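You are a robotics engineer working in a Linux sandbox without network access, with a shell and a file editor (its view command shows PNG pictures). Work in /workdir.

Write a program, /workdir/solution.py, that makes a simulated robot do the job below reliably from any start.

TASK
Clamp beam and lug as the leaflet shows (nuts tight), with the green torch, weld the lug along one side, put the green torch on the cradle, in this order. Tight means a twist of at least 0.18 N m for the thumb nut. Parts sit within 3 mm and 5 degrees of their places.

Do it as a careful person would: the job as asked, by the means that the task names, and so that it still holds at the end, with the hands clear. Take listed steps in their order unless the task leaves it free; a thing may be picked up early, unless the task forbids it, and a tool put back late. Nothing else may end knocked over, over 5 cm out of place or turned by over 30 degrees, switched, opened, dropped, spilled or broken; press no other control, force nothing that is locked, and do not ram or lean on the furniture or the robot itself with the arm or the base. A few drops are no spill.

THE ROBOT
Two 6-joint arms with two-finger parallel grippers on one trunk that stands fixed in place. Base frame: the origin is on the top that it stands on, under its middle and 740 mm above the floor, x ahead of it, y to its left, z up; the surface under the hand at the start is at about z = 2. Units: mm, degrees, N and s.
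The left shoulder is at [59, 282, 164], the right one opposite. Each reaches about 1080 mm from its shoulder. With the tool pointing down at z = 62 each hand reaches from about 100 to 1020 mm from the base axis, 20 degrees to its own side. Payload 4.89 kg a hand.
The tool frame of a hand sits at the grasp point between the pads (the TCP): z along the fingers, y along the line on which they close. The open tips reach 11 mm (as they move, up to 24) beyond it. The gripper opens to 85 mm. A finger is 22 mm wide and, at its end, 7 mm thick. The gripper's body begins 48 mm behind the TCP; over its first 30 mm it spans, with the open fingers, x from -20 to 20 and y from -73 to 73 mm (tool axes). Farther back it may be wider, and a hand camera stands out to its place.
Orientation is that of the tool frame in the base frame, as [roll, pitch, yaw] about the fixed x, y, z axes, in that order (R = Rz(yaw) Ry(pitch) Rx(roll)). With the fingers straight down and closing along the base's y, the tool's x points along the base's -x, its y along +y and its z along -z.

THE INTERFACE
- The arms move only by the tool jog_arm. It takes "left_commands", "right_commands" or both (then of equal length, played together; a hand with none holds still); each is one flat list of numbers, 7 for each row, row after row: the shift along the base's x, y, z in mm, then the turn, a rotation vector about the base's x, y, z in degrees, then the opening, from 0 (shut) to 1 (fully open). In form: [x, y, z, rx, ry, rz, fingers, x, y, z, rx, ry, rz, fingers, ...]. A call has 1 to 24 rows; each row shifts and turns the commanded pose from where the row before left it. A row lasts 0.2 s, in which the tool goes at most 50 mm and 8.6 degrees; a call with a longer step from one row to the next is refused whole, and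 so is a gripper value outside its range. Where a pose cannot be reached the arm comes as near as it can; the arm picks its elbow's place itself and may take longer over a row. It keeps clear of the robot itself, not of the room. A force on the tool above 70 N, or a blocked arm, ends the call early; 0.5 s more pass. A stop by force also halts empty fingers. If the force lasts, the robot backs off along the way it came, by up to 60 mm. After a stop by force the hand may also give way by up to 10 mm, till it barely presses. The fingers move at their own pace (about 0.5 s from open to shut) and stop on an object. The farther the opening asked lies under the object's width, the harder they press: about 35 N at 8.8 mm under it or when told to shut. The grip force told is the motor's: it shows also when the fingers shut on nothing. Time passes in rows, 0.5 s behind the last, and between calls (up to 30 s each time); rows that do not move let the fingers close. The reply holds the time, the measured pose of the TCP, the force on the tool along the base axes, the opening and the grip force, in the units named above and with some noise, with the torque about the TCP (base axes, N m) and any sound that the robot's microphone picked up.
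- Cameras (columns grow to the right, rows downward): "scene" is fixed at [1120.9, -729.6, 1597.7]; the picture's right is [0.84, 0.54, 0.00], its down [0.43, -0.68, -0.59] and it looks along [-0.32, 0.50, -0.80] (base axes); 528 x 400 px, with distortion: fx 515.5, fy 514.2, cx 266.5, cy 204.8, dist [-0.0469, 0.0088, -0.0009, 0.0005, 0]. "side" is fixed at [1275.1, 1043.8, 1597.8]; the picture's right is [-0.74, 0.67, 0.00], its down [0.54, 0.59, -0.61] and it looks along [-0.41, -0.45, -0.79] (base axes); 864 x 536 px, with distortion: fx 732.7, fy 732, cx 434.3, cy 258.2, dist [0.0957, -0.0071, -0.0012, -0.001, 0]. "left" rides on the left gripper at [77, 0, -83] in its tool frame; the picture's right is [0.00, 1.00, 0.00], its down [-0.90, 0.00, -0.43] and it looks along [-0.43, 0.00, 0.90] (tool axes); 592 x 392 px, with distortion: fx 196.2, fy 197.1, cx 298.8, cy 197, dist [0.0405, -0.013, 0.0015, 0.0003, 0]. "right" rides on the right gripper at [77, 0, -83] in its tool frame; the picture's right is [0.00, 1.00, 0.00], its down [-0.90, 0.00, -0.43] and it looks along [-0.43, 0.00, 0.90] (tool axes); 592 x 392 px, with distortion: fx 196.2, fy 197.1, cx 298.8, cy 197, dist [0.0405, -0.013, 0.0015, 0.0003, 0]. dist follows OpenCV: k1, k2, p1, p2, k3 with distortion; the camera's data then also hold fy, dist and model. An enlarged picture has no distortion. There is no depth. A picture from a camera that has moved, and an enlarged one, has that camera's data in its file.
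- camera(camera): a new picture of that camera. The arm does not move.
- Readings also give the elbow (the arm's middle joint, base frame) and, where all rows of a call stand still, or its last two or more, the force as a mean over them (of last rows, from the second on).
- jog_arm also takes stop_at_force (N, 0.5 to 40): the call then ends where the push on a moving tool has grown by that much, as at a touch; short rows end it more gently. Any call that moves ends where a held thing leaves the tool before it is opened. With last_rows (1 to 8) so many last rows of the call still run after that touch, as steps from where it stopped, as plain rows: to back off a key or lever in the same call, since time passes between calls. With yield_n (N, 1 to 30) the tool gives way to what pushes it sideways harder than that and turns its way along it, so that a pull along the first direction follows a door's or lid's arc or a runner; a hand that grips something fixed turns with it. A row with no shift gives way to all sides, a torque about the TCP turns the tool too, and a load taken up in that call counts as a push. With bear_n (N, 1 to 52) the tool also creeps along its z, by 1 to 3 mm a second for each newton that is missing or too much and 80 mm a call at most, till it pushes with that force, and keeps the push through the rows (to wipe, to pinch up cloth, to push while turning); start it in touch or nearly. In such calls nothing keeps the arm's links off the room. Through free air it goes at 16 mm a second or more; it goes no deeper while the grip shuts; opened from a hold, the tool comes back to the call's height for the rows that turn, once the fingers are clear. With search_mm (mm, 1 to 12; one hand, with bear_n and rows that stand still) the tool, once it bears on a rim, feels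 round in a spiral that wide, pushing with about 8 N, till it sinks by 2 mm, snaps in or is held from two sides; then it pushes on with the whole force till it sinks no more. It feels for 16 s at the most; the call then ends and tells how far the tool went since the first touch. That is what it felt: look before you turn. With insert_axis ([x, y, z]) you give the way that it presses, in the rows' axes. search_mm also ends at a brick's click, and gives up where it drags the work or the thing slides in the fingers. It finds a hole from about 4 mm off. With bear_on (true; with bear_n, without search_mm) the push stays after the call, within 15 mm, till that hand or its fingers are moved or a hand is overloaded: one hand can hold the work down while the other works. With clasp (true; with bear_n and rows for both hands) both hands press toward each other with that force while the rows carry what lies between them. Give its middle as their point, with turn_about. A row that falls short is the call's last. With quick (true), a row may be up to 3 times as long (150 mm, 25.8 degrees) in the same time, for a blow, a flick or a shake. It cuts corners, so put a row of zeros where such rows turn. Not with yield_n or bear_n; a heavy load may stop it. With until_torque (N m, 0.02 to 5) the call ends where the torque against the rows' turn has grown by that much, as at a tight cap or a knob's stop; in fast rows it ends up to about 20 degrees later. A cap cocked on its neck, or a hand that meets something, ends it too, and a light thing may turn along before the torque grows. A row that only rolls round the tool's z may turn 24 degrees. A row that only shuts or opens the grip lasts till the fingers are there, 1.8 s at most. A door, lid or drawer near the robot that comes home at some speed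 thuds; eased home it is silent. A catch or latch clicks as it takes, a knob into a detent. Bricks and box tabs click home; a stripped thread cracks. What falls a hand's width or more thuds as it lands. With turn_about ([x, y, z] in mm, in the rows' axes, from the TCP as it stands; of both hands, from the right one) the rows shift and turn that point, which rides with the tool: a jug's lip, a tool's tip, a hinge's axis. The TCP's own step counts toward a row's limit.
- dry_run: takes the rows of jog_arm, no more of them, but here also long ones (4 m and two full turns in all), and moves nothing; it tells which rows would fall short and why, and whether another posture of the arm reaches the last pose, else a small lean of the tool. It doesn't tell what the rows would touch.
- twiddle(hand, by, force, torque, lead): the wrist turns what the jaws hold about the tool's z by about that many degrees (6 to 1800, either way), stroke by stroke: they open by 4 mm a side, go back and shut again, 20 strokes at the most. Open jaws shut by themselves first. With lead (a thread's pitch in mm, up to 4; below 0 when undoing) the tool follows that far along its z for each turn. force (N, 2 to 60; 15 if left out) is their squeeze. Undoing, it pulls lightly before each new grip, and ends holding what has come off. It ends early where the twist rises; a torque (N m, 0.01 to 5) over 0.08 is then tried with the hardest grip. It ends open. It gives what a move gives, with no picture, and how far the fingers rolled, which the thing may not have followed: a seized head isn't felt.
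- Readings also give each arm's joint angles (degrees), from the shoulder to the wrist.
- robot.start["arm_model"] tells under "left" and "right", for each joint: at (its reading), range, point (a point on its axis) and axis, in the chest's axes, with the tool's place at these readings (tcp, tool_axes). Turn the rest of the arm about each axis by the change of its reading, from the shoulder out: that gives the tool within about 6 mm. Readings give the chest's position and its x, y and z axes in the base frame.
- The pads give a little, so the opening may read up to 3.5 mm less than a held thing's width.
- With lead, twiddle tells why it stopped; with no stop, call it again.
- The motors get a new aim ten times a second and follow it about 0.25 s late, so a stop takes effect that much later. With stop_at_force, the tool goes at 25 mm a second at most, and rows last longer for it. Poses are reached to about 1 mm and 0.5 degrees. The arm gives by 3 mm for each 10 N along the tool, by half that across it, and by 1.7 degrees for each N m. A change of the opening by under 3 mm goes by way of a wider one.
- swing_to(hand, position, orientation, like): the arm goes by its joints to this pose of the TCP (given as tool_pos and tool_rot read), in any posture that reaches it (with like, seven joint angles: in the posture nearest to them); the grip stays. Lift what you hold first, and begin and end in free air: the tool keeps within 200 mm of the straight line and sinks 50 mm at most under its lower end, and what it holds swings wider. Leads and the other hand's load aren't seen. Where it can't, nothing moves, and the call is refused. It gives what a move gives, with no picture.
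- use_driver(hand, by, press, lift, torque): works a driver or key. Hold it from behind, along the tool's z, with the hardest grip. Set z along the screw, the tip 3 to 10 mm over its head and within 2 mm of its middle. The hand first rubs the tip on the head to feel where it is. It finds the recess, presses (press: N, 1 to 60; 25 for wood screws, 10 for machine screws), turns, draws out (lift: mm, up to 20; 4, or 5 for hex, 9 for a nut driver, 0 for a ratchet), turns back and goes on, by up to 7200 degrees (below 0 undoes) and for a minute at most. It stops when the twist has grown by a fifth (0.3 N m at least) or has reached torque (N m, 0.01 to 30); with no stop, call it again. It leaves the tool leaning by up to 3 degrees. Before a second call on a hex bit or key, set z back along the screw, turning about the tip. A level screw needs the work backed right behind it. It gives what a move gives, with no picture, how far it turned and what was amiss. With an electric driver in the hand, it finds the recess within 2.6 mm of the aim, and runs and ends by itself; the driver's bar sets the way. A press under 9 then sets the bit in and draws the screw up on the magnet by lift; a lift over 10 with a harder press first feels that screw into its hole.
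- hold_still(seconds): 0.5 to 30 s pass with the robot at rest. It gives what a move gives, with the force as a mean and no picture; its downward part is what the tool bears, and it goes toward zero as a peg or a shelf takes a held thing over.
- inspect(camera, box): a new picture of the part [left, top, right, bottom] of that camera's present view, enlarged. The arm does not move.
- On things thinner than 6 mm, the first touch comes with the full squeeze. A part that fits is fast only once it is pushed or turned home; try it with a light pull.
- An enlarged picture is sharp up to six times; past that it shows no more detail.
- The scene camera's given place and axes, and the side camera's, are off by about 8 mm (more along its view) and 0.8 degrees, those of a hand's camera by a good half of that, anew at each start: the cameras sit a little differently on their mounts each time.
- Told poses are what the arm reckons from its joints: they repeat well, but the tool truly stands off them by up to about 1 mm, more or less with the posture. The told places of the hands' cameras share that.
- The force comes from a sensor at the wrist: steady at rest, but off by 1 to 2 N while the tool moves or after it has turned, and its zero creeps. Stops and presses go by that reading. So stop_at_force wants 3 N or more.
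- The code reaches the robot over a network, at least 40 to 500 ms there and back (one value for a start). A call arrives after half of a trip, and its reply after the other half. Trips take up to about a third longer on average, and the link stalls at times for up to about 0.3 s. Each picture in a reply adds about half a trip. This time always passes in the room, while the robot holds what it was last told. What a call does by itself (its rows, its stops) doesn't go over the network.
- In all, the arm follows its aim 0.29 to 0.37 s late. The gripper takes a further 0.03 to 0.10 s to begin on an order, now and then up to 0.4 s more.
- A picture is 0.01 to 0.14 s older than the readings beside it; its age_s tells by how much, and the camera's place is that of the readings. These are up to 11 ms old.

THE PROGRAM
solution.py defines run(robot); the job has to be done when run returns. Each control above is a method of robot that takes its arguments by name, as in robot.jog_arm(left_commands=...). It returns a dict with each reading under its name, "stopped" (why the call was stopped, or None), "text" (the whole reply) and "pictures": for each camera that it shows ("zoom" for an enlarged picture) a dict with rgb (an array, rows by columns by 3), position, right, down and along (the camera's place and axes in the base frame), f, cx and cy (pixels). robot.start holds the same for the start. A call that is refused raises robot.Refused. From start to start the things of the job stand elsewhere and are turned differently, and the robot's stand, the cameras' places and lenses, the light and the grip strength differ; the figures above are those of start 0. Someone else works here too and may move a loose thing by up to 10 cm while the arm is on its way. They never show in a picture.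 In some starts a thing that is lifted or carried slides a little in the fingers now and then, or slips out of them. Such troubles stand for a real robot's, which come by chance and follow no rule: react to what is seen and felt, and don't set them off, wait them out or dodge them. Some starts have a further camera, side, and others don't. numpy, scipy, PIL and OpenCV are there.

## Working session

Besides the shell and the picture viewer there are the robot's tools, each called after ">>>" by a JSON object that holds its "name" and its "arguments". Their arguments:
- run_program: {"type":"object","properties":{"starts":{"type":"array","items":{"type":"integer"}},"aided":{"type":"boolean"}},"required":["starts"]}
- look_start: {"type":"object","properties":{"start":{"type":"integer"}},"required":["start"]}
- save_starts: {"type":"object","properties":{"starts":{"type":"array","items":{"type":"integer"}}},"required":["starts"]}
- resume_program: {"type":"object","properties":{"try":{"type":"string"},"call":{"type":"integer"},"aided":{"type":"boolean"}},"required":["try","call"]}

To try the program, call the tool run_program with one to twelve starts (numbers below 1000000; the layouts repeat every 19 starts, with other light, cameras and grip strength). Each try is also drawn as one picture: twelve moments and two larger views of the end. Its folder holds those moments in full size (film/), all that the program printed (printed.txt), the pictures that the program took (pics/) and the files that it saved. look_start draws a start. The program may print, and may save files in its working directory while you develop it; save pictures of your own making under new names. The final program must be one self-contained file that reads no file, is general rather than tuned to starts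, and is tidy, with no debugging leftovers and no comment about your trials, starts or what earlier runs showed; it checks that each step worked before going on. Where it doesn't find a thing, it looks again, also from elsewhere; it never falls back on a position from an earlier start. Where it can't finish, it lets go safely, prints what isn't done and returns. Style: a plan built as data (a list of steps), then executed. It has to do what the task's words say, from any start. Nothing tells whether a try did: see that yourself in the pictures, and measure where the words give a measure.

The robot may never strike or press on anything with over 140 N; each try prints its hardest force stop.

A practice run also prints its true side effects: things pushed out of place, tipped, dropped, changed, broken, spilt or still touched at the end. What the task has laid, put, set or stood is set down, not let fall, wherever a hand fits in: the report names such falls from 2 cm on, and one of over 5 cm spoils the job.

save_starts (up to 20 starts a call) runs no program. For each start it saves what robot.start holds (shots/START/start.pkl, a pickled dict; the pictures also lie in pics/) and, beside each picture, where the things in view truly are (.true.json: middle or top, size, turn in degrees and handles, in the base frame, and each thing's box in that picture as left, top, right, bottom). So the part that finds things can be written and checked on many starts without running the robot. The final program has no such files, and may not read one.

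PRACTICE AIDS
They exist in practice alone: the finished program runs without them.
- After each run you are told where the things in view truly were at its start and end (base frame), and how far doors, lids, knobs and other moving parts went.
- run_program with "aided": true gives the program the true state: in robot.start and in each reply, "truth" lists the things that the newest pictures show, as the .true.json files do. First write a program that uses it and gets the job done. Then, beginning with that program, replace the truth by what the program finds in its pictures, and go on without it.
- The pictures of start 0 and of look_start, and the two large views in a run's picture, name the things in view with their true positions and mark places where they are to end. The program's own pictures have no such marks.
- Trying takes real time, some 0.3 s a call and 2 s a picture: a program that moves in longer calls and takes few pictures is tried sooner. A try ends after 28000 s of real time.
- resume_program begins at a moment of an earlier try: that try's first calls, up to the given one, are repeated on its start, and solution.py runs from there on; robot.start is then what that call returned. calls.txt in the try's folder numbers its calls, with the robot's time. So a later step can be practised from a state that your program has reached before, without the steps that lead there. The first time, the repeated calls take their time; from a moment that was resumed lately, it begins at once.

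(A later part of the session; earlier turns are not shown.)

```bash
cd /workdir; cat src/a_geometry.py src/b_models.py src/h_grasps.py
```

```text
import itertools
from dataclasses import dataclass, replace

import cv2
import numpy as np
from scipy import fft, ndimage
from scipy.spatial import ConvexHull
from scipy.spatial.transform import Rotation

# ---------------------------------------------------------------- poses (mm, degrees)

X, Y, Z = np.eye(3)


class Trouble(Exception):
    """A step did not work out."""


def unit(v):
    v = np.asarray(v, float)
    return v / np.maximum(np.linalg.norm(v, axis=-1, keepdims=True), 1e-12)


def spin(rotvec):
    return Rotation.from_rotvec(np.asarray(rotvec, float), degrees=True).as_matrix()


def spin_of(matrix):
    return Rotation.from_matrix(matrix).as_rotvec(degrees=True)


def pose(position=(0, 0, 0), rotation=None):
    frame = np.eye(4)
    frame[:3, 3] = position
    if rotation is not None:
        frame[:3, :3] = rotation
    return frame


def inverse(frame):
    return pose(-frame[:3, :3].T @ frame[:3, 3], frame[:3, :3].T)


def apply(frame, points):
    return np.asarray(points, float) @ frame[:3, :3].T + frame[:3, 3]


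def shifted(frame, shift):
    return pose(frame[:3, 3] + shift, frame[:3, :3])


def turn_by(yaw):
    return pose(rotation=spin(yaw * Z))


def gap(a, b):
    """Distance and angle between two poses."""
    return np.linalg.norm(a[:3, 3] - b[:3, 3]), np.linalg.norm(spin_of(a[:3, :3] @ b[:3, :3].T))


def blend(a, b, share):
    turn = spin(share * spin_of(b[:3, :3] @ a[:3, :3].T))
    return pose(a[:3, 3] + share * (b[:3, 3] - a[:3, 3]), turn @ a[:3, :3])


def in_steps(frames, step=12):
    """The poses on the straight ways from each pose to the next."""
    return [frames[0]] + [blend(a, b, share) for a, b in zip(frames, frames[1:])
                          for share in np.linspace(0, 1, int(gap(a, b)[0] / step) + 2)[1:]]


def angle_between(a, b):
    return np.degrees(np.arccos(np.clip(unit(a) @ unit(b), -1, 1)))


def heading(frame):
    return np.degrees(np.arctan2(frame[1, 0], frame[0, 0]))


def wrap(angle):
    return (angle + 180) % 360 - 180


# ---------------------------------------------------------------- solids


def box(x0, x1, y0, y1, z0, z1):
    return np.array(list(itertools.product((x0, x1), (y0, y1), (z0, z1))), float)


def prism(x0, x1, section):
    return np.array([(x, y, z) for x in (x0, x1) for y, z in section], float)


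def cord(points, radius):
    knots = [np.add(point, box(*[-radius, radius] * 3)) for point in points]
    return [np.vstack(pair) for pair in zip(knots, knots[1:])]


def both_sides(piece):
    return [piece, piece * [1, -1, 1]]


def circle(centre, radius, axis=Z, count=24):
    a = unit(np.cross(axis, Y if abs(axis[1]) < 0.9 else X))
    turn = (np.arange(count)[:, None] + 0.5) * 2 * np.pi / count
    return np.asarray(centre, float) + radius * (np.cos(turn) * a + np.sin(turn) * np.cross(axis, a))


def turned(origin, profile, axis=Z):
    """A round piece from (place along the axis, radius) pairs."""
    return np.vstack([circle(np.add(origin, at * axis), radius, axis) for at, radius in profile])


class Solid:
    """A union of convex pieces, with sample points along the edges that a camera can see.

    rims are further circles drawn on its faces, as (centre, radius, normal of the face).
    """

    def __init__(self, pieces, rims=(), spacing=2.5):
        self.pieces, self.spacing = pieces, spacing
        self.corners = np.vstack(pieces)
        self.middle = (self.corners.min(0) + self.corners.max(0)) / 2
        self.radius = np.linalg.norm(self.corners - self.middle, axis=1).max()
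        self.lows = np.array([piece.min(0) for piece in pieces])
        self.highs = np.array([piece.max(0) for piece in pieces])
        hulls = [ConvexHull(piece) for piece in pieces]
        planes = [h.equations[np.unique(h.equations.round(4) + 0.0, axis=0, return_index=True)[1]] for h in hulls]
        self.first_plane = np.cumsum([0] + [len(p) for p in planes[:-1]])
        self.planes = np.vstack(planes)
        samples = np.array([s for hull in hulls for s in self._edge_samples(hull, spacing)])
        samples = list(samples[self._is_crease(samples)])
        for centre, radius, normal in rims:
            for point in circle(centre, radius, normal, 16):
                samples.append([point, unit(np.cross(normal, point - centre)), normal, normal])
        self.points, self.tangents, self.face_a, self.face_b = np.array(samples, float).transpose(1, 0, 2)
        bend = np.sum(self.face_a * self.face_b, axis=1)
        self.rounded = (bend > 0.9) & (bend < 0.99999)

    @staticmethod
    def _edge_samples(hull, spacing):
        for face, neighbours in enumerate(hull.neighbors):
            for k, other in enumerate(neighbours):
                normals = hull.equations[[face, other], :3]
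                if other < face or normals[0] @ normals[1] > 0.9999:
                    continue
                a, b = hull.points[np.delete(hull.simplices[face], k)]
                count = max(1, int(round(np.linalg.norm(b - a) / spacing)))
                for share in (np.arange(count) + 0.5) / count:
                    yield [a + share * (b - a), unit(b - a), *normals]

    def _is_crease(self, samples):
        """False for edges that are buried in, or flush with, another piece."""
        points, tangents, normals = samples[:, 0], samples[:, 1], samples[:, 2]
        filled = 0
        for turn in (np.arange(16) + 0.25) * np.pi / 8:
            around = np.cos(turn) * normals + np.sin(turn) * np.cross(tangents, normals)
            filled = filled + (self.distance(points + 0.2 * around) < 0)
        rounded = np.sum(normals * samples[:, 3], axis=1) > 0.9
        return (filled < 15) & ((filled != 8) | rounded)

    def distance(self, points):
        """How far the points are from the solid at the least; below zero inside it."""
        heights = np.maximum.reduceat(points @ self.planes[:, :3].T + self.planes[:, 3], self.first_plane, axis=1)
        beyond = np.maximum(self.lows - points[:, None], points[:, None] - self.highs)
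        from_boxes = np.linalg.norm(np.maximum(beyond, 0), axis=2) + np.minimum(beyond.max(2), 0)
        return np.maximum(heights, from_boxes).min(1)

    def met_at(self, eye, points, grown):
        """At what share of the way from the eye to each point the solid begins; 1 where it is not in the way."""
        height = self.planes[:, :3] @ eye + self.planes[:, 3] - grown
        slope = (points - eye) @ self.planes[:, :3].T
        slope[np.abs(slope) < 1e-9] = 1e-9
        crossing = -height / slope
        enters = np.maximum.reduceat(np.where(slope < 0, crossing, 0), self.first_plane, axis=1)
        leaves = np.minimum.reduceat(np.where(slope > 0, crossing, 1), self.first_plane, axis=1)
        return np.where(np.maximum(enters, 0) < np.minimum(leaves, 1), enters, 1).min(1)

    def hides(self, eye, points, grown=-0.15):
        return self.met_at(eye, points, grown) < 1

    def spread(self, count):
        """So many samples of the sharp edges: their points, tangents and the normals on either side."""
        sharp = np.flatnonzero(~self.rounded)
        index = sharp[np.linspace(0, len(sharp) - 1, count).astype(int)]
        return self.points[index], self.tangents[index], self.face_a[index], self.face_b[index]


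def resting(solid, down):
    """The pose in which a solid lies on the origin, on that face of its hull which looks most nearly this way."""
    faces = ConvexHull(solid.corners).equations
    face = faces[np.argmax(faces[:, :3] @ down)]
    turn = Rotation.align_vectors([-Z], [face[:3]])[0].as_matrix()
    return pose(np.append(-(turn @ solid.middle)[:2], -face[3]), turn)


@dataclass(eq=False)
class Thing:
    name: str
    solid: Solid
    pose: np.ndarray

    @property
    def middle(self):
        return apply(self.pose, self.solid.middle)

    def at(self, frame):
        return Thing(self.name, self.solid, frame)


def room_around(balls, things, horizon=40, floor=0):
    """How far each ball is from the bench and from the things, up to the horizon."""
    flat = balls.reshape(-1, 4)
    room = np.minimum(flat[:, 2] - flat[:, 3] - floor, horizon)
    for thing in things:
        local = apply(inverse(thing.pose), flat[:, :3])
        beyond = np.maximum(thing.solid.lows.min(0) - local, local - thing.solid.highs.max(0)).max(1)
        near = np.flatnonzero(beyond - flat[:, 3] < room)
        if len(near):
            room[near] = np.minimum(room[near], thing.solid.distance(local[near]) - flat[near, 3])
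    return room.reshape(balls.shape[:-1])


# ---------------------------------------------------------------- the things of the job, each in its own frame

PLATE_TOP = 42
SHOE_FLOOR, POST_TOP, STUD_TOP, STUD_X, PIN_LENGTH = 10, 90, 105, -20, 11
STRAP_THICKNESS, FORK_TOP = 8, 48
NUT_HEIGHT, THREAD_PITCH = 17, 1.25
LUG_HALF_LENGTH, LUG_HALF_THICKNESS = 32, 3
NOZZLE_WAY = unit([1, 0, -1])
NOZZLE_END = 40 * X + 78 * NOZZLE_WAY
TORCH_IN_CRADLE = pose([64.5, 0, 85])
LUG_IN_HOLDER = pose([0, 0, 8])
WELDER_ON_LEAD = pose([580, 365, 0]) @ turn_by(-90)


def octagon(width, height, corner):
    return [(a * y, b * z) for a in (-1, 1) for b in (-1, 1)
            for y, z in ((width, height - corner), (width - corner, height))]


def sign(depth, width, height, lean):
    """A flat foot and a face that leans back from its front edge, in strips so that their boxes hug it."""
    levels = np.linspace(0, 1, int(height / 14))
    face = [np.array([(depth / 2 - lean * share - back, side * width / 2, height * share)
                      for share in (low, high) for back in (0, 1) for side in (-1, 1)])
            for low, high in zip(levels, levels[1:])]
    return Solid([box(-depth / 2, depth / 2 - 0.5, -width / 2, width / 2, 0, 0.8), *face], spacing=8)


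PLATE_HOLES = [(x, y, PLATE_TOP) for x in range(-150, 151, 50) for y in (-75, -25, 25, 75)]
PLATE = Solid([box(-175, 175, -100, 100, 0, PLATE_TOP)],
              [(hole, 8, Z) for hole in PLATE_HOLES]
              + [((x, y, PLATE_TOP + 0.2), 13.1, Z) for x in (-100, 100) for y in (-25, 25)], spacing=6)
FEET_AND_EARTH_LEAD = Solid(
    [box(175, 198, 58, 92, 0, 8), box(-198, -175, 58, 92, 0, 8), box(92.5, 107.5, 100, 122, 6, 23),
     *cord([(100, 122, 14), (103, 144, 12), (125, 160, 5), (190, 172, 5), (290, 178, 5), (470, 167, 5)], 4.5)], spacing=8)
SHOE = Solid([box(-35.8, 24, -34, 34, 0, SHOE_FLOOR),
              np.vstack([box(-35.8, -1, -15, 15, 9, POST_TOP - 2), box(-35.8, -3, -15, 15, 9, POST_TOP)]),
              *both_sides(prism(-0.6, 24, [(23.7, 9), (34, 9), (34, 30), (25.7, 30), (23.7, 28)])),
              *both_sides(turned(25 * Y, [(1, 7.8), (1.5 - PIN_LENGTH, 7.8), (-PIN_LENGTH, 6.3)])),
              turned(STUD_X * X, [(POST_TOP - 1, 4), (STUD_TOP - 1, 4), (STUD_TOP, 3)])], spacing=3)
BEAM = Solid([box(-100, 100, -23, 23, 0, 5), box(-100, 100, -23, 23, 75, 80), box(-100, 100, -1.9, 1.9, 1, 79)],
             spacing=4)
STRAP = Solid([box(-16, 73, -15.5, 15.5, 0, STRAP_THICKNESS), *both_sides(box(-14, 14, 15.5, 20.5, -10, 8)),
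               box(61, 73, -11, 11, 7, 35), box(61, 85, -3.6, 3.6, 34, FORK_TOP),
               *both_sides(prism(61, 98, [(3.5, 34), (11, 34), (11, FORK_TOP), (5.5, FORK_TOP), (3.5, 46)]))],
              [(STRAP_THICKNESS * Z, 4.45, Z), (0 * Z, 4.45, -Z)])
NUT = Solid([turned(0 * Z, [(4, 14.2), (NUT_HEIGHT, 14.2)]), turned(0 * Z, [(0, 8), (5, 8)])],
            [(NUT_HEIGHT * Z, 4.8, Z), (0 * Z, 4.8, -Z)] * 2, spacing=3)
LUG = Solid([np.vstack([box(-32, 32, -3, 3, 0, 1)] + [(32 * np.cos(a), y, 50 + 32 * np.sin(a))
                                                      for a in np.linspace(0, np.pi, 17) for y in (-3, 3)])],
            [((0, 3 * side, 53), 11.1, side * Y) for side in (-1, 1)])
HOLDER = Solid([box(-45, 45, -25, 25, 0, 8), *both_sides(box(-30, 30, 5.6, 16, 7, 26))])
BOARD = Solid([box(-110, 110, -90, 90, 0, 14), box(-87, -63, -50, 54, 1, 28), box(-22, 2, -50, 54, 1, 28)],
              [((x, y, 14), 8.5, Z) for x in (40, 90) for y in (-45, 35)], spacing=5)
TORCH = Solid([np.vstack([prism(-120, -6, octagon(15.1, 16.1, 6)), prism(-126, 0, octagon(9.5, 10.1, 3.8))]),
               turned(0 * X, [(-1, 4.6), (30, 4.6)], X), turned(0 * X, [(-125, 12.1), (-161, 7.8)], X),
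               turned(40 * X, [(18.7, 10.5), (28.4, 10.5)], NOZZLE_WAY),
               turned(40 * X, [(28, 9.8), (59, 9.8), (77.6, 7)], NOZZLE_WAY),
               box(-52.4, -22.4, -21.5, -14, -8, 8)], spacing=3)
CRADLE = Solid([box(-72.5, 72.5, -40, 40, 0, 4)]
               + [piece for x in (-59.5, 49.5) for piece in (
                   box(x, x + 10, -24, 24, 1, 69),
                   *both_sides(prism(x, x + 10, [(16, 68), (24, 68), (24, 87), (20.2, 87), (16, 79)])))], spacing=3)
LEAFLET = sign(193, 420, 265, 146)
CARD = sign(117, 270, 169, 93)
WELDER = Solid([np.vstack([prism(-145, 145, np.add(octagon(110, 140, 10), (0, 150))), box(-155, 155, -100, 100, 20, 280)]),
                *cord([(-102, 0, 285), (-90, 0, 324), (90, 0, 324), (102, 0, 285)], 6.5),
                box(150, 186, -64, -32, 172, 204)], spacing=10)


# ---------------------------------------------------------------- choosing arm, grasp and place

APPROACH = pose(-70 * Z)
ALL_ROUND = range(-180, 180, 15)
STOP_COST, FAILURE_COST, MOST_LEAN, STOP_ROOM = 4, 3, 93, 10
BENCH_RIM = 690


@dataclass
class Grasp:
    """The tool's pose in the thing's frame. Only a precise grasp is good for fitting the thing into its seat."""
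    pose: np.ndarray
    width: float
    cost: float
    precise: bool


@dataclass
class Place:
    """Where a thing lies or may be put. lead_in is how far it goes down into what holds it there."""
    pose: np.ndarray
    lead_in: float = 0
    is_seat: bool = False


@dataclass
class Kind:
    """How a part is handled.

    Its seat, and the stops where it is put down for a change of grip, are given in the plate's frame.
    turns are those that leave it the same.
    """
    grasps: list
    seat: Place
    stops: list
    turns: tuple = (np.eye(4),)


def grasps_at(point, closing, width, depth, leans, cost=0.0, precise=False, pointing=-Z):
    """Grasps with the tips so deep past a point, leaning about the closing line, with the camera on either side."""
    grasps = []
    for lean, side in itertools.product(leans, (closing, -closing)):
        along = spin(lean * closing) @ pointing
        axes = np.column_stack([np.cross(side, along), side, along])
        grasps.append(Grasp(pose(point + (depth - tip_reach(width)) * along, axes), width, cost, precise))
    return grasps


def either_way(*leans):
    return sorted({sign * lean for lean in leans for sign in (1, -1)})


def stops_at(spots, solid, downs, yaws=range(0, 360, 45)):
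    return [Place(pose(spot) @ turn_by(yaw) @ rest)
            for rest in [resting(solid, down) for down in downs] for spot in spots for yaw in yaws]


BEAM_TOP = PLATE_TOP + POST_TOP
ON_PLATE = [(x, 0, PLATE_TOP) for x in (-100, 0, 100)]
BESIDE_PLATE = [(x, y, 0) for x in (-170, -85, 0, 85, 170) for y in (-170, 170)]
OUTER_HOLES = [(x, y, PLATE_TOP) for x in (-150, 0, 150) for y in (-75, 75)]
KINDS = {
    "shoe": Kind(
        grasps_at((-18, 0, 66), Y, 30, 16, either_way(0, 15, 30), 0, True)
        + grasps_at((-13, 0, 62), Y, 30, 14, (35, 45, 55), 0.1, True)
        + grasps_at((-18, 0, 62), Y, 30, 14, (-45, -60), 0.1, True)
        + grasps_at((-18.4, 0, 68), X, 34.8, 16, either_way(0, 20), 0.3, True)
        + grasps_at((-18.4, 0, 66), X, 34.8, 8, either_way(35, 45, 55), 0.5, True)
        + grasps_at((-13, 0, 56), Y, 30, 12, (70, 90, 105), 0.2)
        + grasps_at((-16, 0, 74), Y, 30, 10, ALL_ROUND, 0.6)
        + grasps_at((-18.4, 0, 55), X, 34.8, 7, ALL_ROUND, 0.6)
        + grasps_at((-18.4, 0, 74), X, 34.8, 1, ALL_ROUND, 1.2)
        + grasps_at((12, 0, 16), Y, 68, 10, ALL_ROUND, 0.5)
        + grasps_at((14, 0, 5), Z, 10, 8, either_way(0, 18), 0.6, pointing=-X)
        + [grasp for side in (1, -1) for grasp in
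           grasps_at((19, 29 * side, 15), Z, 30, 4, side * np.arange(20, 130, 15), 1, pointing=-X)
           + grasps_at((-24, 27 * side, 5), Z, 10, 6, side * np.arange(60, 170, 15), 1, pointing=-X)],
        Place(pose([-100, 0, PLATE_TOP]), PIN_LENGTH),
        stops_at(ON_PLATE + BESIDE_PLATE, SHOE, (-X, (9, 0, 4), (-1.3, 9.6, 2.3), (-1.3, -9.6, 2.3)))),
    "beam": Kind(
        grasps_at((0, 0, 77), Y, 46, 25, (0, 15, 30), 0, True)
        + grasps_at((0, 0, 77), Y, 46, 16, (40, 50), 0.5, True)
        + grasps_at((25, 0, 77), Y, 46, 20, either_way(0, 20, 40), 2)
        + grasps_at((0, 0, 40), Z, 80, 5, (0, 15, 30), 0.5, pointing=-Y)
        + grasps_at((0, 0, 40), Z, 80, -5, (40, 50), 0.5, pointing=-Y)
        + grasps_at((0, 13, 77.5), Z, 5, 8, (0,), 3, pointing=-Y)
        + grasps_at((0, 13, 77.5), Z, 5, 4, (30,), 3, pointing=-Y),
        Place(pose((PLATE_TOP + SHOE_FLOOR) * Z), 80),
        stops_at(BESIDE_PLATE + ON_PLATE[1:2], BEAM, (-Z, Y, X), range(0, 180, 30)),
        tuple(pose(40 * Z, spin(180 * axis)) @ pose(-40 * Z) for axis in (0 * X, X, Y, Z))),
    "strap": Kind(
        grasps_at((0, 0, 3), Y, 41, 9, (0,), 0, True)
        + grasps_at((0, 0, 3), Y, 41, 7, either_way(10), 0.1, True)
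        + grasps_at((0, 0, 3), Y, 41, 5, either_way(25), 0.8, True)
        + grasps_at((72, 0, 38), Y, 22, 14, either_way(0, 20, 40), 0.5)
        + grasps_at((74, 0, 41), Y, 22, 4, ALL_ROUND, 0.9)
        + grasps_at((0, 0, -1), Y, 41, 5, ALL_ROUND, 1.2)
        + grasps_at((38, 0, 4), Y, 31, 6, ALL_ROUND, 0.9)
        + [grasp for side in (1, -1) for grasp in
           grasps_at((79.5, -7 * side, 41), X, 37, 7, side * np.arange(30, 160, 15), 1)
           + grasps_at((67, -4 * side, 21), X, 12, 7, (90 * side,), 1)
           + grasps_at((38, 6 * side, 4), Z, 8, 10, side * np.arange(-130, -40, 20), 0.5, pointing=X)],
        Place(pose([STUD_X - 100, 0, BEAM_TOP]), STUD_TOP - POST_TOP),
        stops_at(BESIDE_PLATE, STRAP, ((1.7, 0, -10), (0.8, 10, 0.6), (0.8, -10, 0.6), (-4.6, 0, 8.9)))),
    "nut": Kind(
        grasps_at((0, 0, 10.5), Y, 29, 6, (0,), 0, True)[:1]
        + grasps_at((0, 0, 20), Y, 29, 14, (15, 25, 35), 0.5)
        + grasps_at((0, 0, 18.5), Y, 29, 11.3, (45,), 0.5)
        + grasps_at((0, 0, 13), Y, 29, 5, (25, 35), 2.5)
        + grasps_at((0, 0, 10.5), Y, 29, 5, (70, 90, 110, 180), 0.5)
        + grasps_at((0, 0, -1.5), Y, 29, 11.3, (135,), 0.5)
        + grasps_at((0, 0, -3), Y, 29, 14, (155,), 0.5),
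        Place(pose([STUD_X - 100, 0, PLATE_TOP + STUD_TOP])),
        stops_at(BESIDE_PLATE, NUT, (-Z, Z), (0,)) + stops_at(OUTER_HOLES, NUT, (X,)),
        tuple(turn_by(yaw) for yaw in range(0, 360, 10))),
    "lug": Kind(
        grasps_at((0, 0, 68), Y, 6, 16, either_way(0, 15, 30, 42), 0, True)
        + grasps_at((0, 0, 26), X, 64, -8.6, (45,), 1)
        + grasps_at((0, 0, 34), X, 64, -4.4, (60,), 1)
        + grasps_at((0, 0, 38), X, 64, 1.7, (90,), 1)
        + grasps_at((0, 0, 42), X, 64, -4.4, (120,), 1)
        + grasps_at((20, 0, 50), Y, 6, 6, ALL_ROUND, 1)
        + grasps_at((18, 0, 14), Y, 6, 6, ALL_ROUND, 1),
        Place(pose(BEAM_TOP * Z), FORK_TOP),
        stops_at(BESIDE_PLATE, LUG, (Y,)),
        (np.eye(4), turn_by(180))),
    "torch": Kind(
        grasps_at((-88, 0, 0), Y, 30.2, 14, (-26,), 0, True)[1:]
        + grasps_at((-75, 0, 0), Y, 30.2, 10, either_way(0, 20, 40), 0.5, True)
        + grasps_at((-75, 0, 0), Z, 32.2, 6, ALL_ROUND, 1, True, Y),
        Place(TORCH_IN_CRADLE, 20),
        []),
}


@dataclass
class Stance:
    """A hand at a thing, where the thing is or where it is to go."""
    cost: float
    place: Place = None
    opening: float = 0
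    lift: np.ndarray = None


@dataclass
class Transfer:
    arm: Arm
    thing: Thing
    grasp: Grasp
    take: Stance
    leave: Stance
    cost: float


def crowding(room, least, ample):
    """A cost that grows from nothing where there is ample room to no end where there is too little."""
    return np.inf if room < least else 3 * (max(ample - room, 0) / (ample - least)) ** 2


def lean_cost(tools):
    lean = np.degrees(np.arccos(np.clip(-tools[..., 2, 2], -1, 1)))
    return np.where(lean > MOST_LEAN, np.inf, (lean / 45) ** 2 + np.maximum(lean - 60, 0) / 6)


def failure_cost(rig, arm, tool):
    """A pose is shunned where something went wrong before, most of all with the same arm, turned the same way."""
    gaps = [(*gap(tool, failed), arm is other) for other, failed in rig.failures]
    return sum(FAILURE_COST * (1 if same and angle < 20 else 0.6) for distance, angle, same in gaps if distance < 18)


def shoulder_push(rig, arm, joints):
    """How far the shoulder would shove a sign in these postures."""
    return -room_around(arm.posture(joints)[1][:, :Arm.SHOULDER_BALLS], rig.things, 0).min()


def way_cost(rig, arm, thing, frames, opening, held=None):
    """What it costs to take the hand, open so far or with the thing in it, through these poses."""
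    joints = arm.joints_for(frames)
    if not arm.allows(joints).all() or np.ptp(joints[:, 5]) > 90:
        return np.inf
    links, hand, load = rig.room(arm, joints, opening, held, rig.all_but(thing), REST_JOINTS)
    return (crowding(links.min(), 2, 22) + crowding(hand.min(), 1, 7) + crowding(load[1:].min(), -3, 2)
            + 0.3 * (joints[0, 5] / 170) ** 2 + shoulder_push(rig, arm, joints) / 30)


def fits_round(solid, grasp, opening):
    """Whether the hand, open so far, gets into a grasp without touching the thing itself."""
    balls = hand_balls(opening)
    return all(np.all(solid.distance(apply(grasp.pose, balls[:, :3] - back * Z)) > balls[:, 3] + 1.5)
               for back in (0, 10, 22, 36))


def best_stance(rig, arm, thing, place, grasp):
    held = thing.at(inverse(grasp.pose))
    openings = [opening for opening in np.minimum(grasp.width + np.array([18, 10]), FULL_OPENING)
                if fits_round(thing.solid, grasp, opening)]
    best = Stance(np.inf)
    for turn in KINDS[thing.name].turns:
        tool = place.pose @ turn @ grasp.pose
        if lean_cost(tool) >= best.cost or not openings:
            continue
        way_in = [tool, blend(tool, tool @ APPROACH, 0.3), tool @ APPROACH]
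        going_in = [way_cost(rig, arm, thing, way_in, opening) + 0.3 * k for k, opening in enumerate(openings)]
        if min(going_in) >= best.cost:
            continue
        lifts = [(place.lead_in + 40) * Z]
        if place.pose is thing.pose:
            lifts.append(10 * Z - 50 * unit(tool[:3, 2] * [1, 1, 0.2]))
        going_out = [way_cost(rig, arm, thing, [shifted(tool, share * lift) for share in (0, 0.3, 0.6, 1)],
                              grasp.width, held) + 3 * k for k, lift in enumerate(lifts)]
        cost = lean_cost(tool) + max(min(going_in), min(going_out)) + failure_cost(rig, arm, tool)
        if cost < best.cost:
            best = Stance(cost, replace(place, pose=place.pose @ turn), openings[np.argmin(going_in)],
                          lifts[np.argmin(going_out)])
    return best


def least_costs(arm, kind, places):
    """What a stance costs at the least, for each place and grasp."""
    frames = np.array([place.pose for place in places])[:, None] @ np.array(kind.turns)
    costs = []
    for grasp in kind.grasps:
        tools, balls = frames @ grasp.pose, hand_balls(grasp.width)
        above_bench = (tools[..., 2, :3] @ balls[:, :3].T - balls[:, 3]).min(2) + tools[..., 2, 3] > 1
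        in_reach = arm.allows(arm.joints_for(tools)).reshape(above_bench.shape)
        costs.append(np.where(above_bench & in_reach, lean_cost(tools), np.inf).min(1))
    return np.transpose(costs)


def free_seats(rig, name):
    seat = KINDS[name].seat
    if name == "torch":
        return [Place(rig.homes[name], seat.lead_in, True)]
    frames = [rig.one("plate").pose @ turn_by(yaw) @ seat.pose for yaw in (0, 180)]
    return [Place(frame, seat.lead_in, True) for frame in frames
            if not any(thing.name == name and gap(thing.pose, frame)[0] < 30 for thing in rig.fitted)]


def free_stops(rig, thing):
    plate = rig.one("plate")
    points = np.pad(thing.solid.points[::4], ((0, 0), (0, 1)), constant_values=1)
    stops = []
    for stop in KINDS[thing.name].stops:
        balls = points @ (plate.pose @ stop.pose).T - [0, 0, 0, 1]
        if room_around(balls, rig.all_but(thing, plate), floor=-np.inf).min() > STOP_ROOM \
                and room_around(balls + [0, 0, 2 * STOP_ROOM, 0], [plate]).min() > STOP_ROOM:
            stops.append(Place(plate.pose @ stop.pose))
    if thing.name == "lug":
        stops.append(Place(rig.one("holder").pose @ LUG_IN_HOLDER, 18))
    return stops


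def first_transfer(rig, thing, known):
    """The first leg of the cheapest route to a seat, by way of up to three stops.

    Stances are worked out in full only as they come up on the route that looks best.
    Those at the stops and seats are kept in known.
    """
    kind = KINDS[thing.name]
    seats = free_seats(rig, thing.name)
    at_seat = any(np.linalg.norm(thing.at(seat.pose).middle - thing.middle) < 60 for seat in seats)
    places = [Place(thing.pose, kind.seat.lead_in if at_seat else 15), *seats, *free_stops(rig, thing)]
    is_seat = np.array([place.is_seat for place in places])
    holds = list(itertools.product(rig.arms.values(), kind.grasps))
    costs = np.hstack([least_costs(arm, kind, places) for arm in rig.arms.values()])
    costs += [grasp.cost / 2 + 0.3 for _, grasp in holds]
    costs[np.ix_(is_seat, [not grasp.precise for _, grasp in holds])] = np.inf
    stances = dict(known)
    while True:
        for (at, hold), stance in stances.items():
            costs[at, hold] = stance.cost + holds[hold][1].cost / 2
        onward = np.where(is_seat, 0, np.inf)
        for _ in range(4):
            arrivals = costs[1:] + onward[1:, None]
            legs = costs + arrivals.min(0)
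            onward = np.where(is_seat, 0, STOP_COST + legs.min(1))
        if onward[0] == np.inf:
            return None
        route, at = [], 0
        while not is_seat[at]:
            hold = legs[at].argmin()
            route += [(at, hold), (1 + arrivals[:, hold].argmin(), hold)]
            at = route[-1][0]
        rough = [key for key in route if key not in stances]
        if not rough:
            arm, grasp = holds[route[0][1]]
            return Transfer(arm, thing, grasp, stances[route[0]], stances[route[1]], onward[0] - STOP_COST)
        at, hold = rough[0]
        arm, grasp = holds[hold]
        stances[at, hold] = best_stance(rig, arm, thing, places[at], grasp)
        if at:
            known[at, hold] = stances[at, hold]


def choose_transfer(rig, things):
    options = [first_transfer(rig, thing, {}) for thing in things]
    return min(filter(None, options), key=lambda option: option.cost, default=None)


def shoving_poses(thing, way):
    """The poses in which nearly shut fingers touch a thing low down, to slide it this way."""
    heights = apply(thing.pose, thing.solid.corners)[:, 2]
    tip_height = heights.min() + np.clip(0.4 * np.ptp(heights), 3, 7)
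    balls, backs = hand_balls(SHOVING_OPENING), np.arange(thing.solid.radius + 40, 0, -1)
    for lean, side, roll in itertools.product((5, 20, 35, 48, 60), range(0, 360, 15), range(0, 360, 90)):
        tool = station(thing.middle, side + roll, lean * spin(side * Z) @ Y) @ pose((4 - tip_reach(SHOVING_OPENING)) * Z)
        tool = shifted(tool, (tip_height - np.min(apply(tool, balls[:, :3])[:, 2] - balls[:, 3])) * Z)
        placed = np.column_stack([apply(tool, balls[:, :3]), balls[:, 3]])
        nearing = placed[placed[:, 3] < 6] - backs[:, None, None] * np.append(way, 0)
        touching = room_around(nearing, [thing], 1, -np.inf).min(1) < 0
        if touching.any():
            yield shifted(tool, -backs[touching][0] * way)


def shoving_way(touch, way, length):
    frames = [shifted(touch, along * way) for along in (-7, 0, length, length - 4)]
    return [frames[0] @ APPROACH, *frames, frames[-1] @ APPROACH]


def shove_cost(rig, arm, thing, frames):
    if way_cost(rig, arm, thing, frames[1:4:2], SHOVING_OPENING) == np.inf:
        return np.inf
    return (way_cost(rig, arm, None, in_steps(frames[:2], 24), SHOVING_OPENING)
            + way_cost(rig, arm, thing, in_steps(frames[2:]), SHOVING_OPENING)
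            + lean_cost(frames[0]) + failure_cost(rig, arm, frames[2]))


def can_slide(rig, thing, shift):
    """Whether a thing would meet nothing on its way, and still have something to lie on at the end."""
    outline = np.pad(apply(thing.pose, thing.solid.points) + 3 * Z, ((0, 0), (0, 1)))
    room = room_around(outline + np.linspace(0, 1, 7)[:, None, None] * np.append(shift, 0), rig.all_but(thing)).min(1)
    on_bench = thing.middle[0] + shift[0] <= max(thing.middle[0], BENCH_RIM)
    return on_bench and room.min() > min(room[0], 1) - 1 and room[-1] < max(room[0], 3) + 2


def choose_shove(rig, thing):
    """The arm and the way for a shove that leaves a hemmed-in part where it is easiest to take."""
    options, known, lying = [], {}, thing.pose
    for way in circle(0 * Z, 1, Z, 12):
        touches = list(itertools.product(rig.arms.values(), shoving_poses(thing, way)))
        for length in itertools.takewhile(lambda length: can_slide(rig, thing, length * way), (14, 22, 50)):
            costs = [shove_cost(rig, arm, thing, shoving_way(touch, way, length)) for arm, touch in touches]
            touches = [touches[k] for k in np.argsort(costs)[:20] if costs[k] < np.inf]
            for arm, touch in touches[:1]:
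                thing.pose = shifted(lying, length * way)
                transfer = first_transfer(rig, thing, known)
                onward = transfer.cost if transfer else 40 + np.linalg.norm(thing.middle - rig.one("plate").middle) / 8
                thing.pose = lying
                options.append((min(costs) + onward, arm, shoving_way(touch, way, length)))
    if not options:
        raise Trouble(f"no hand can get at the {thing.name} as it lies")
    return min(options, key=lambda option: option[0])[1:]
```

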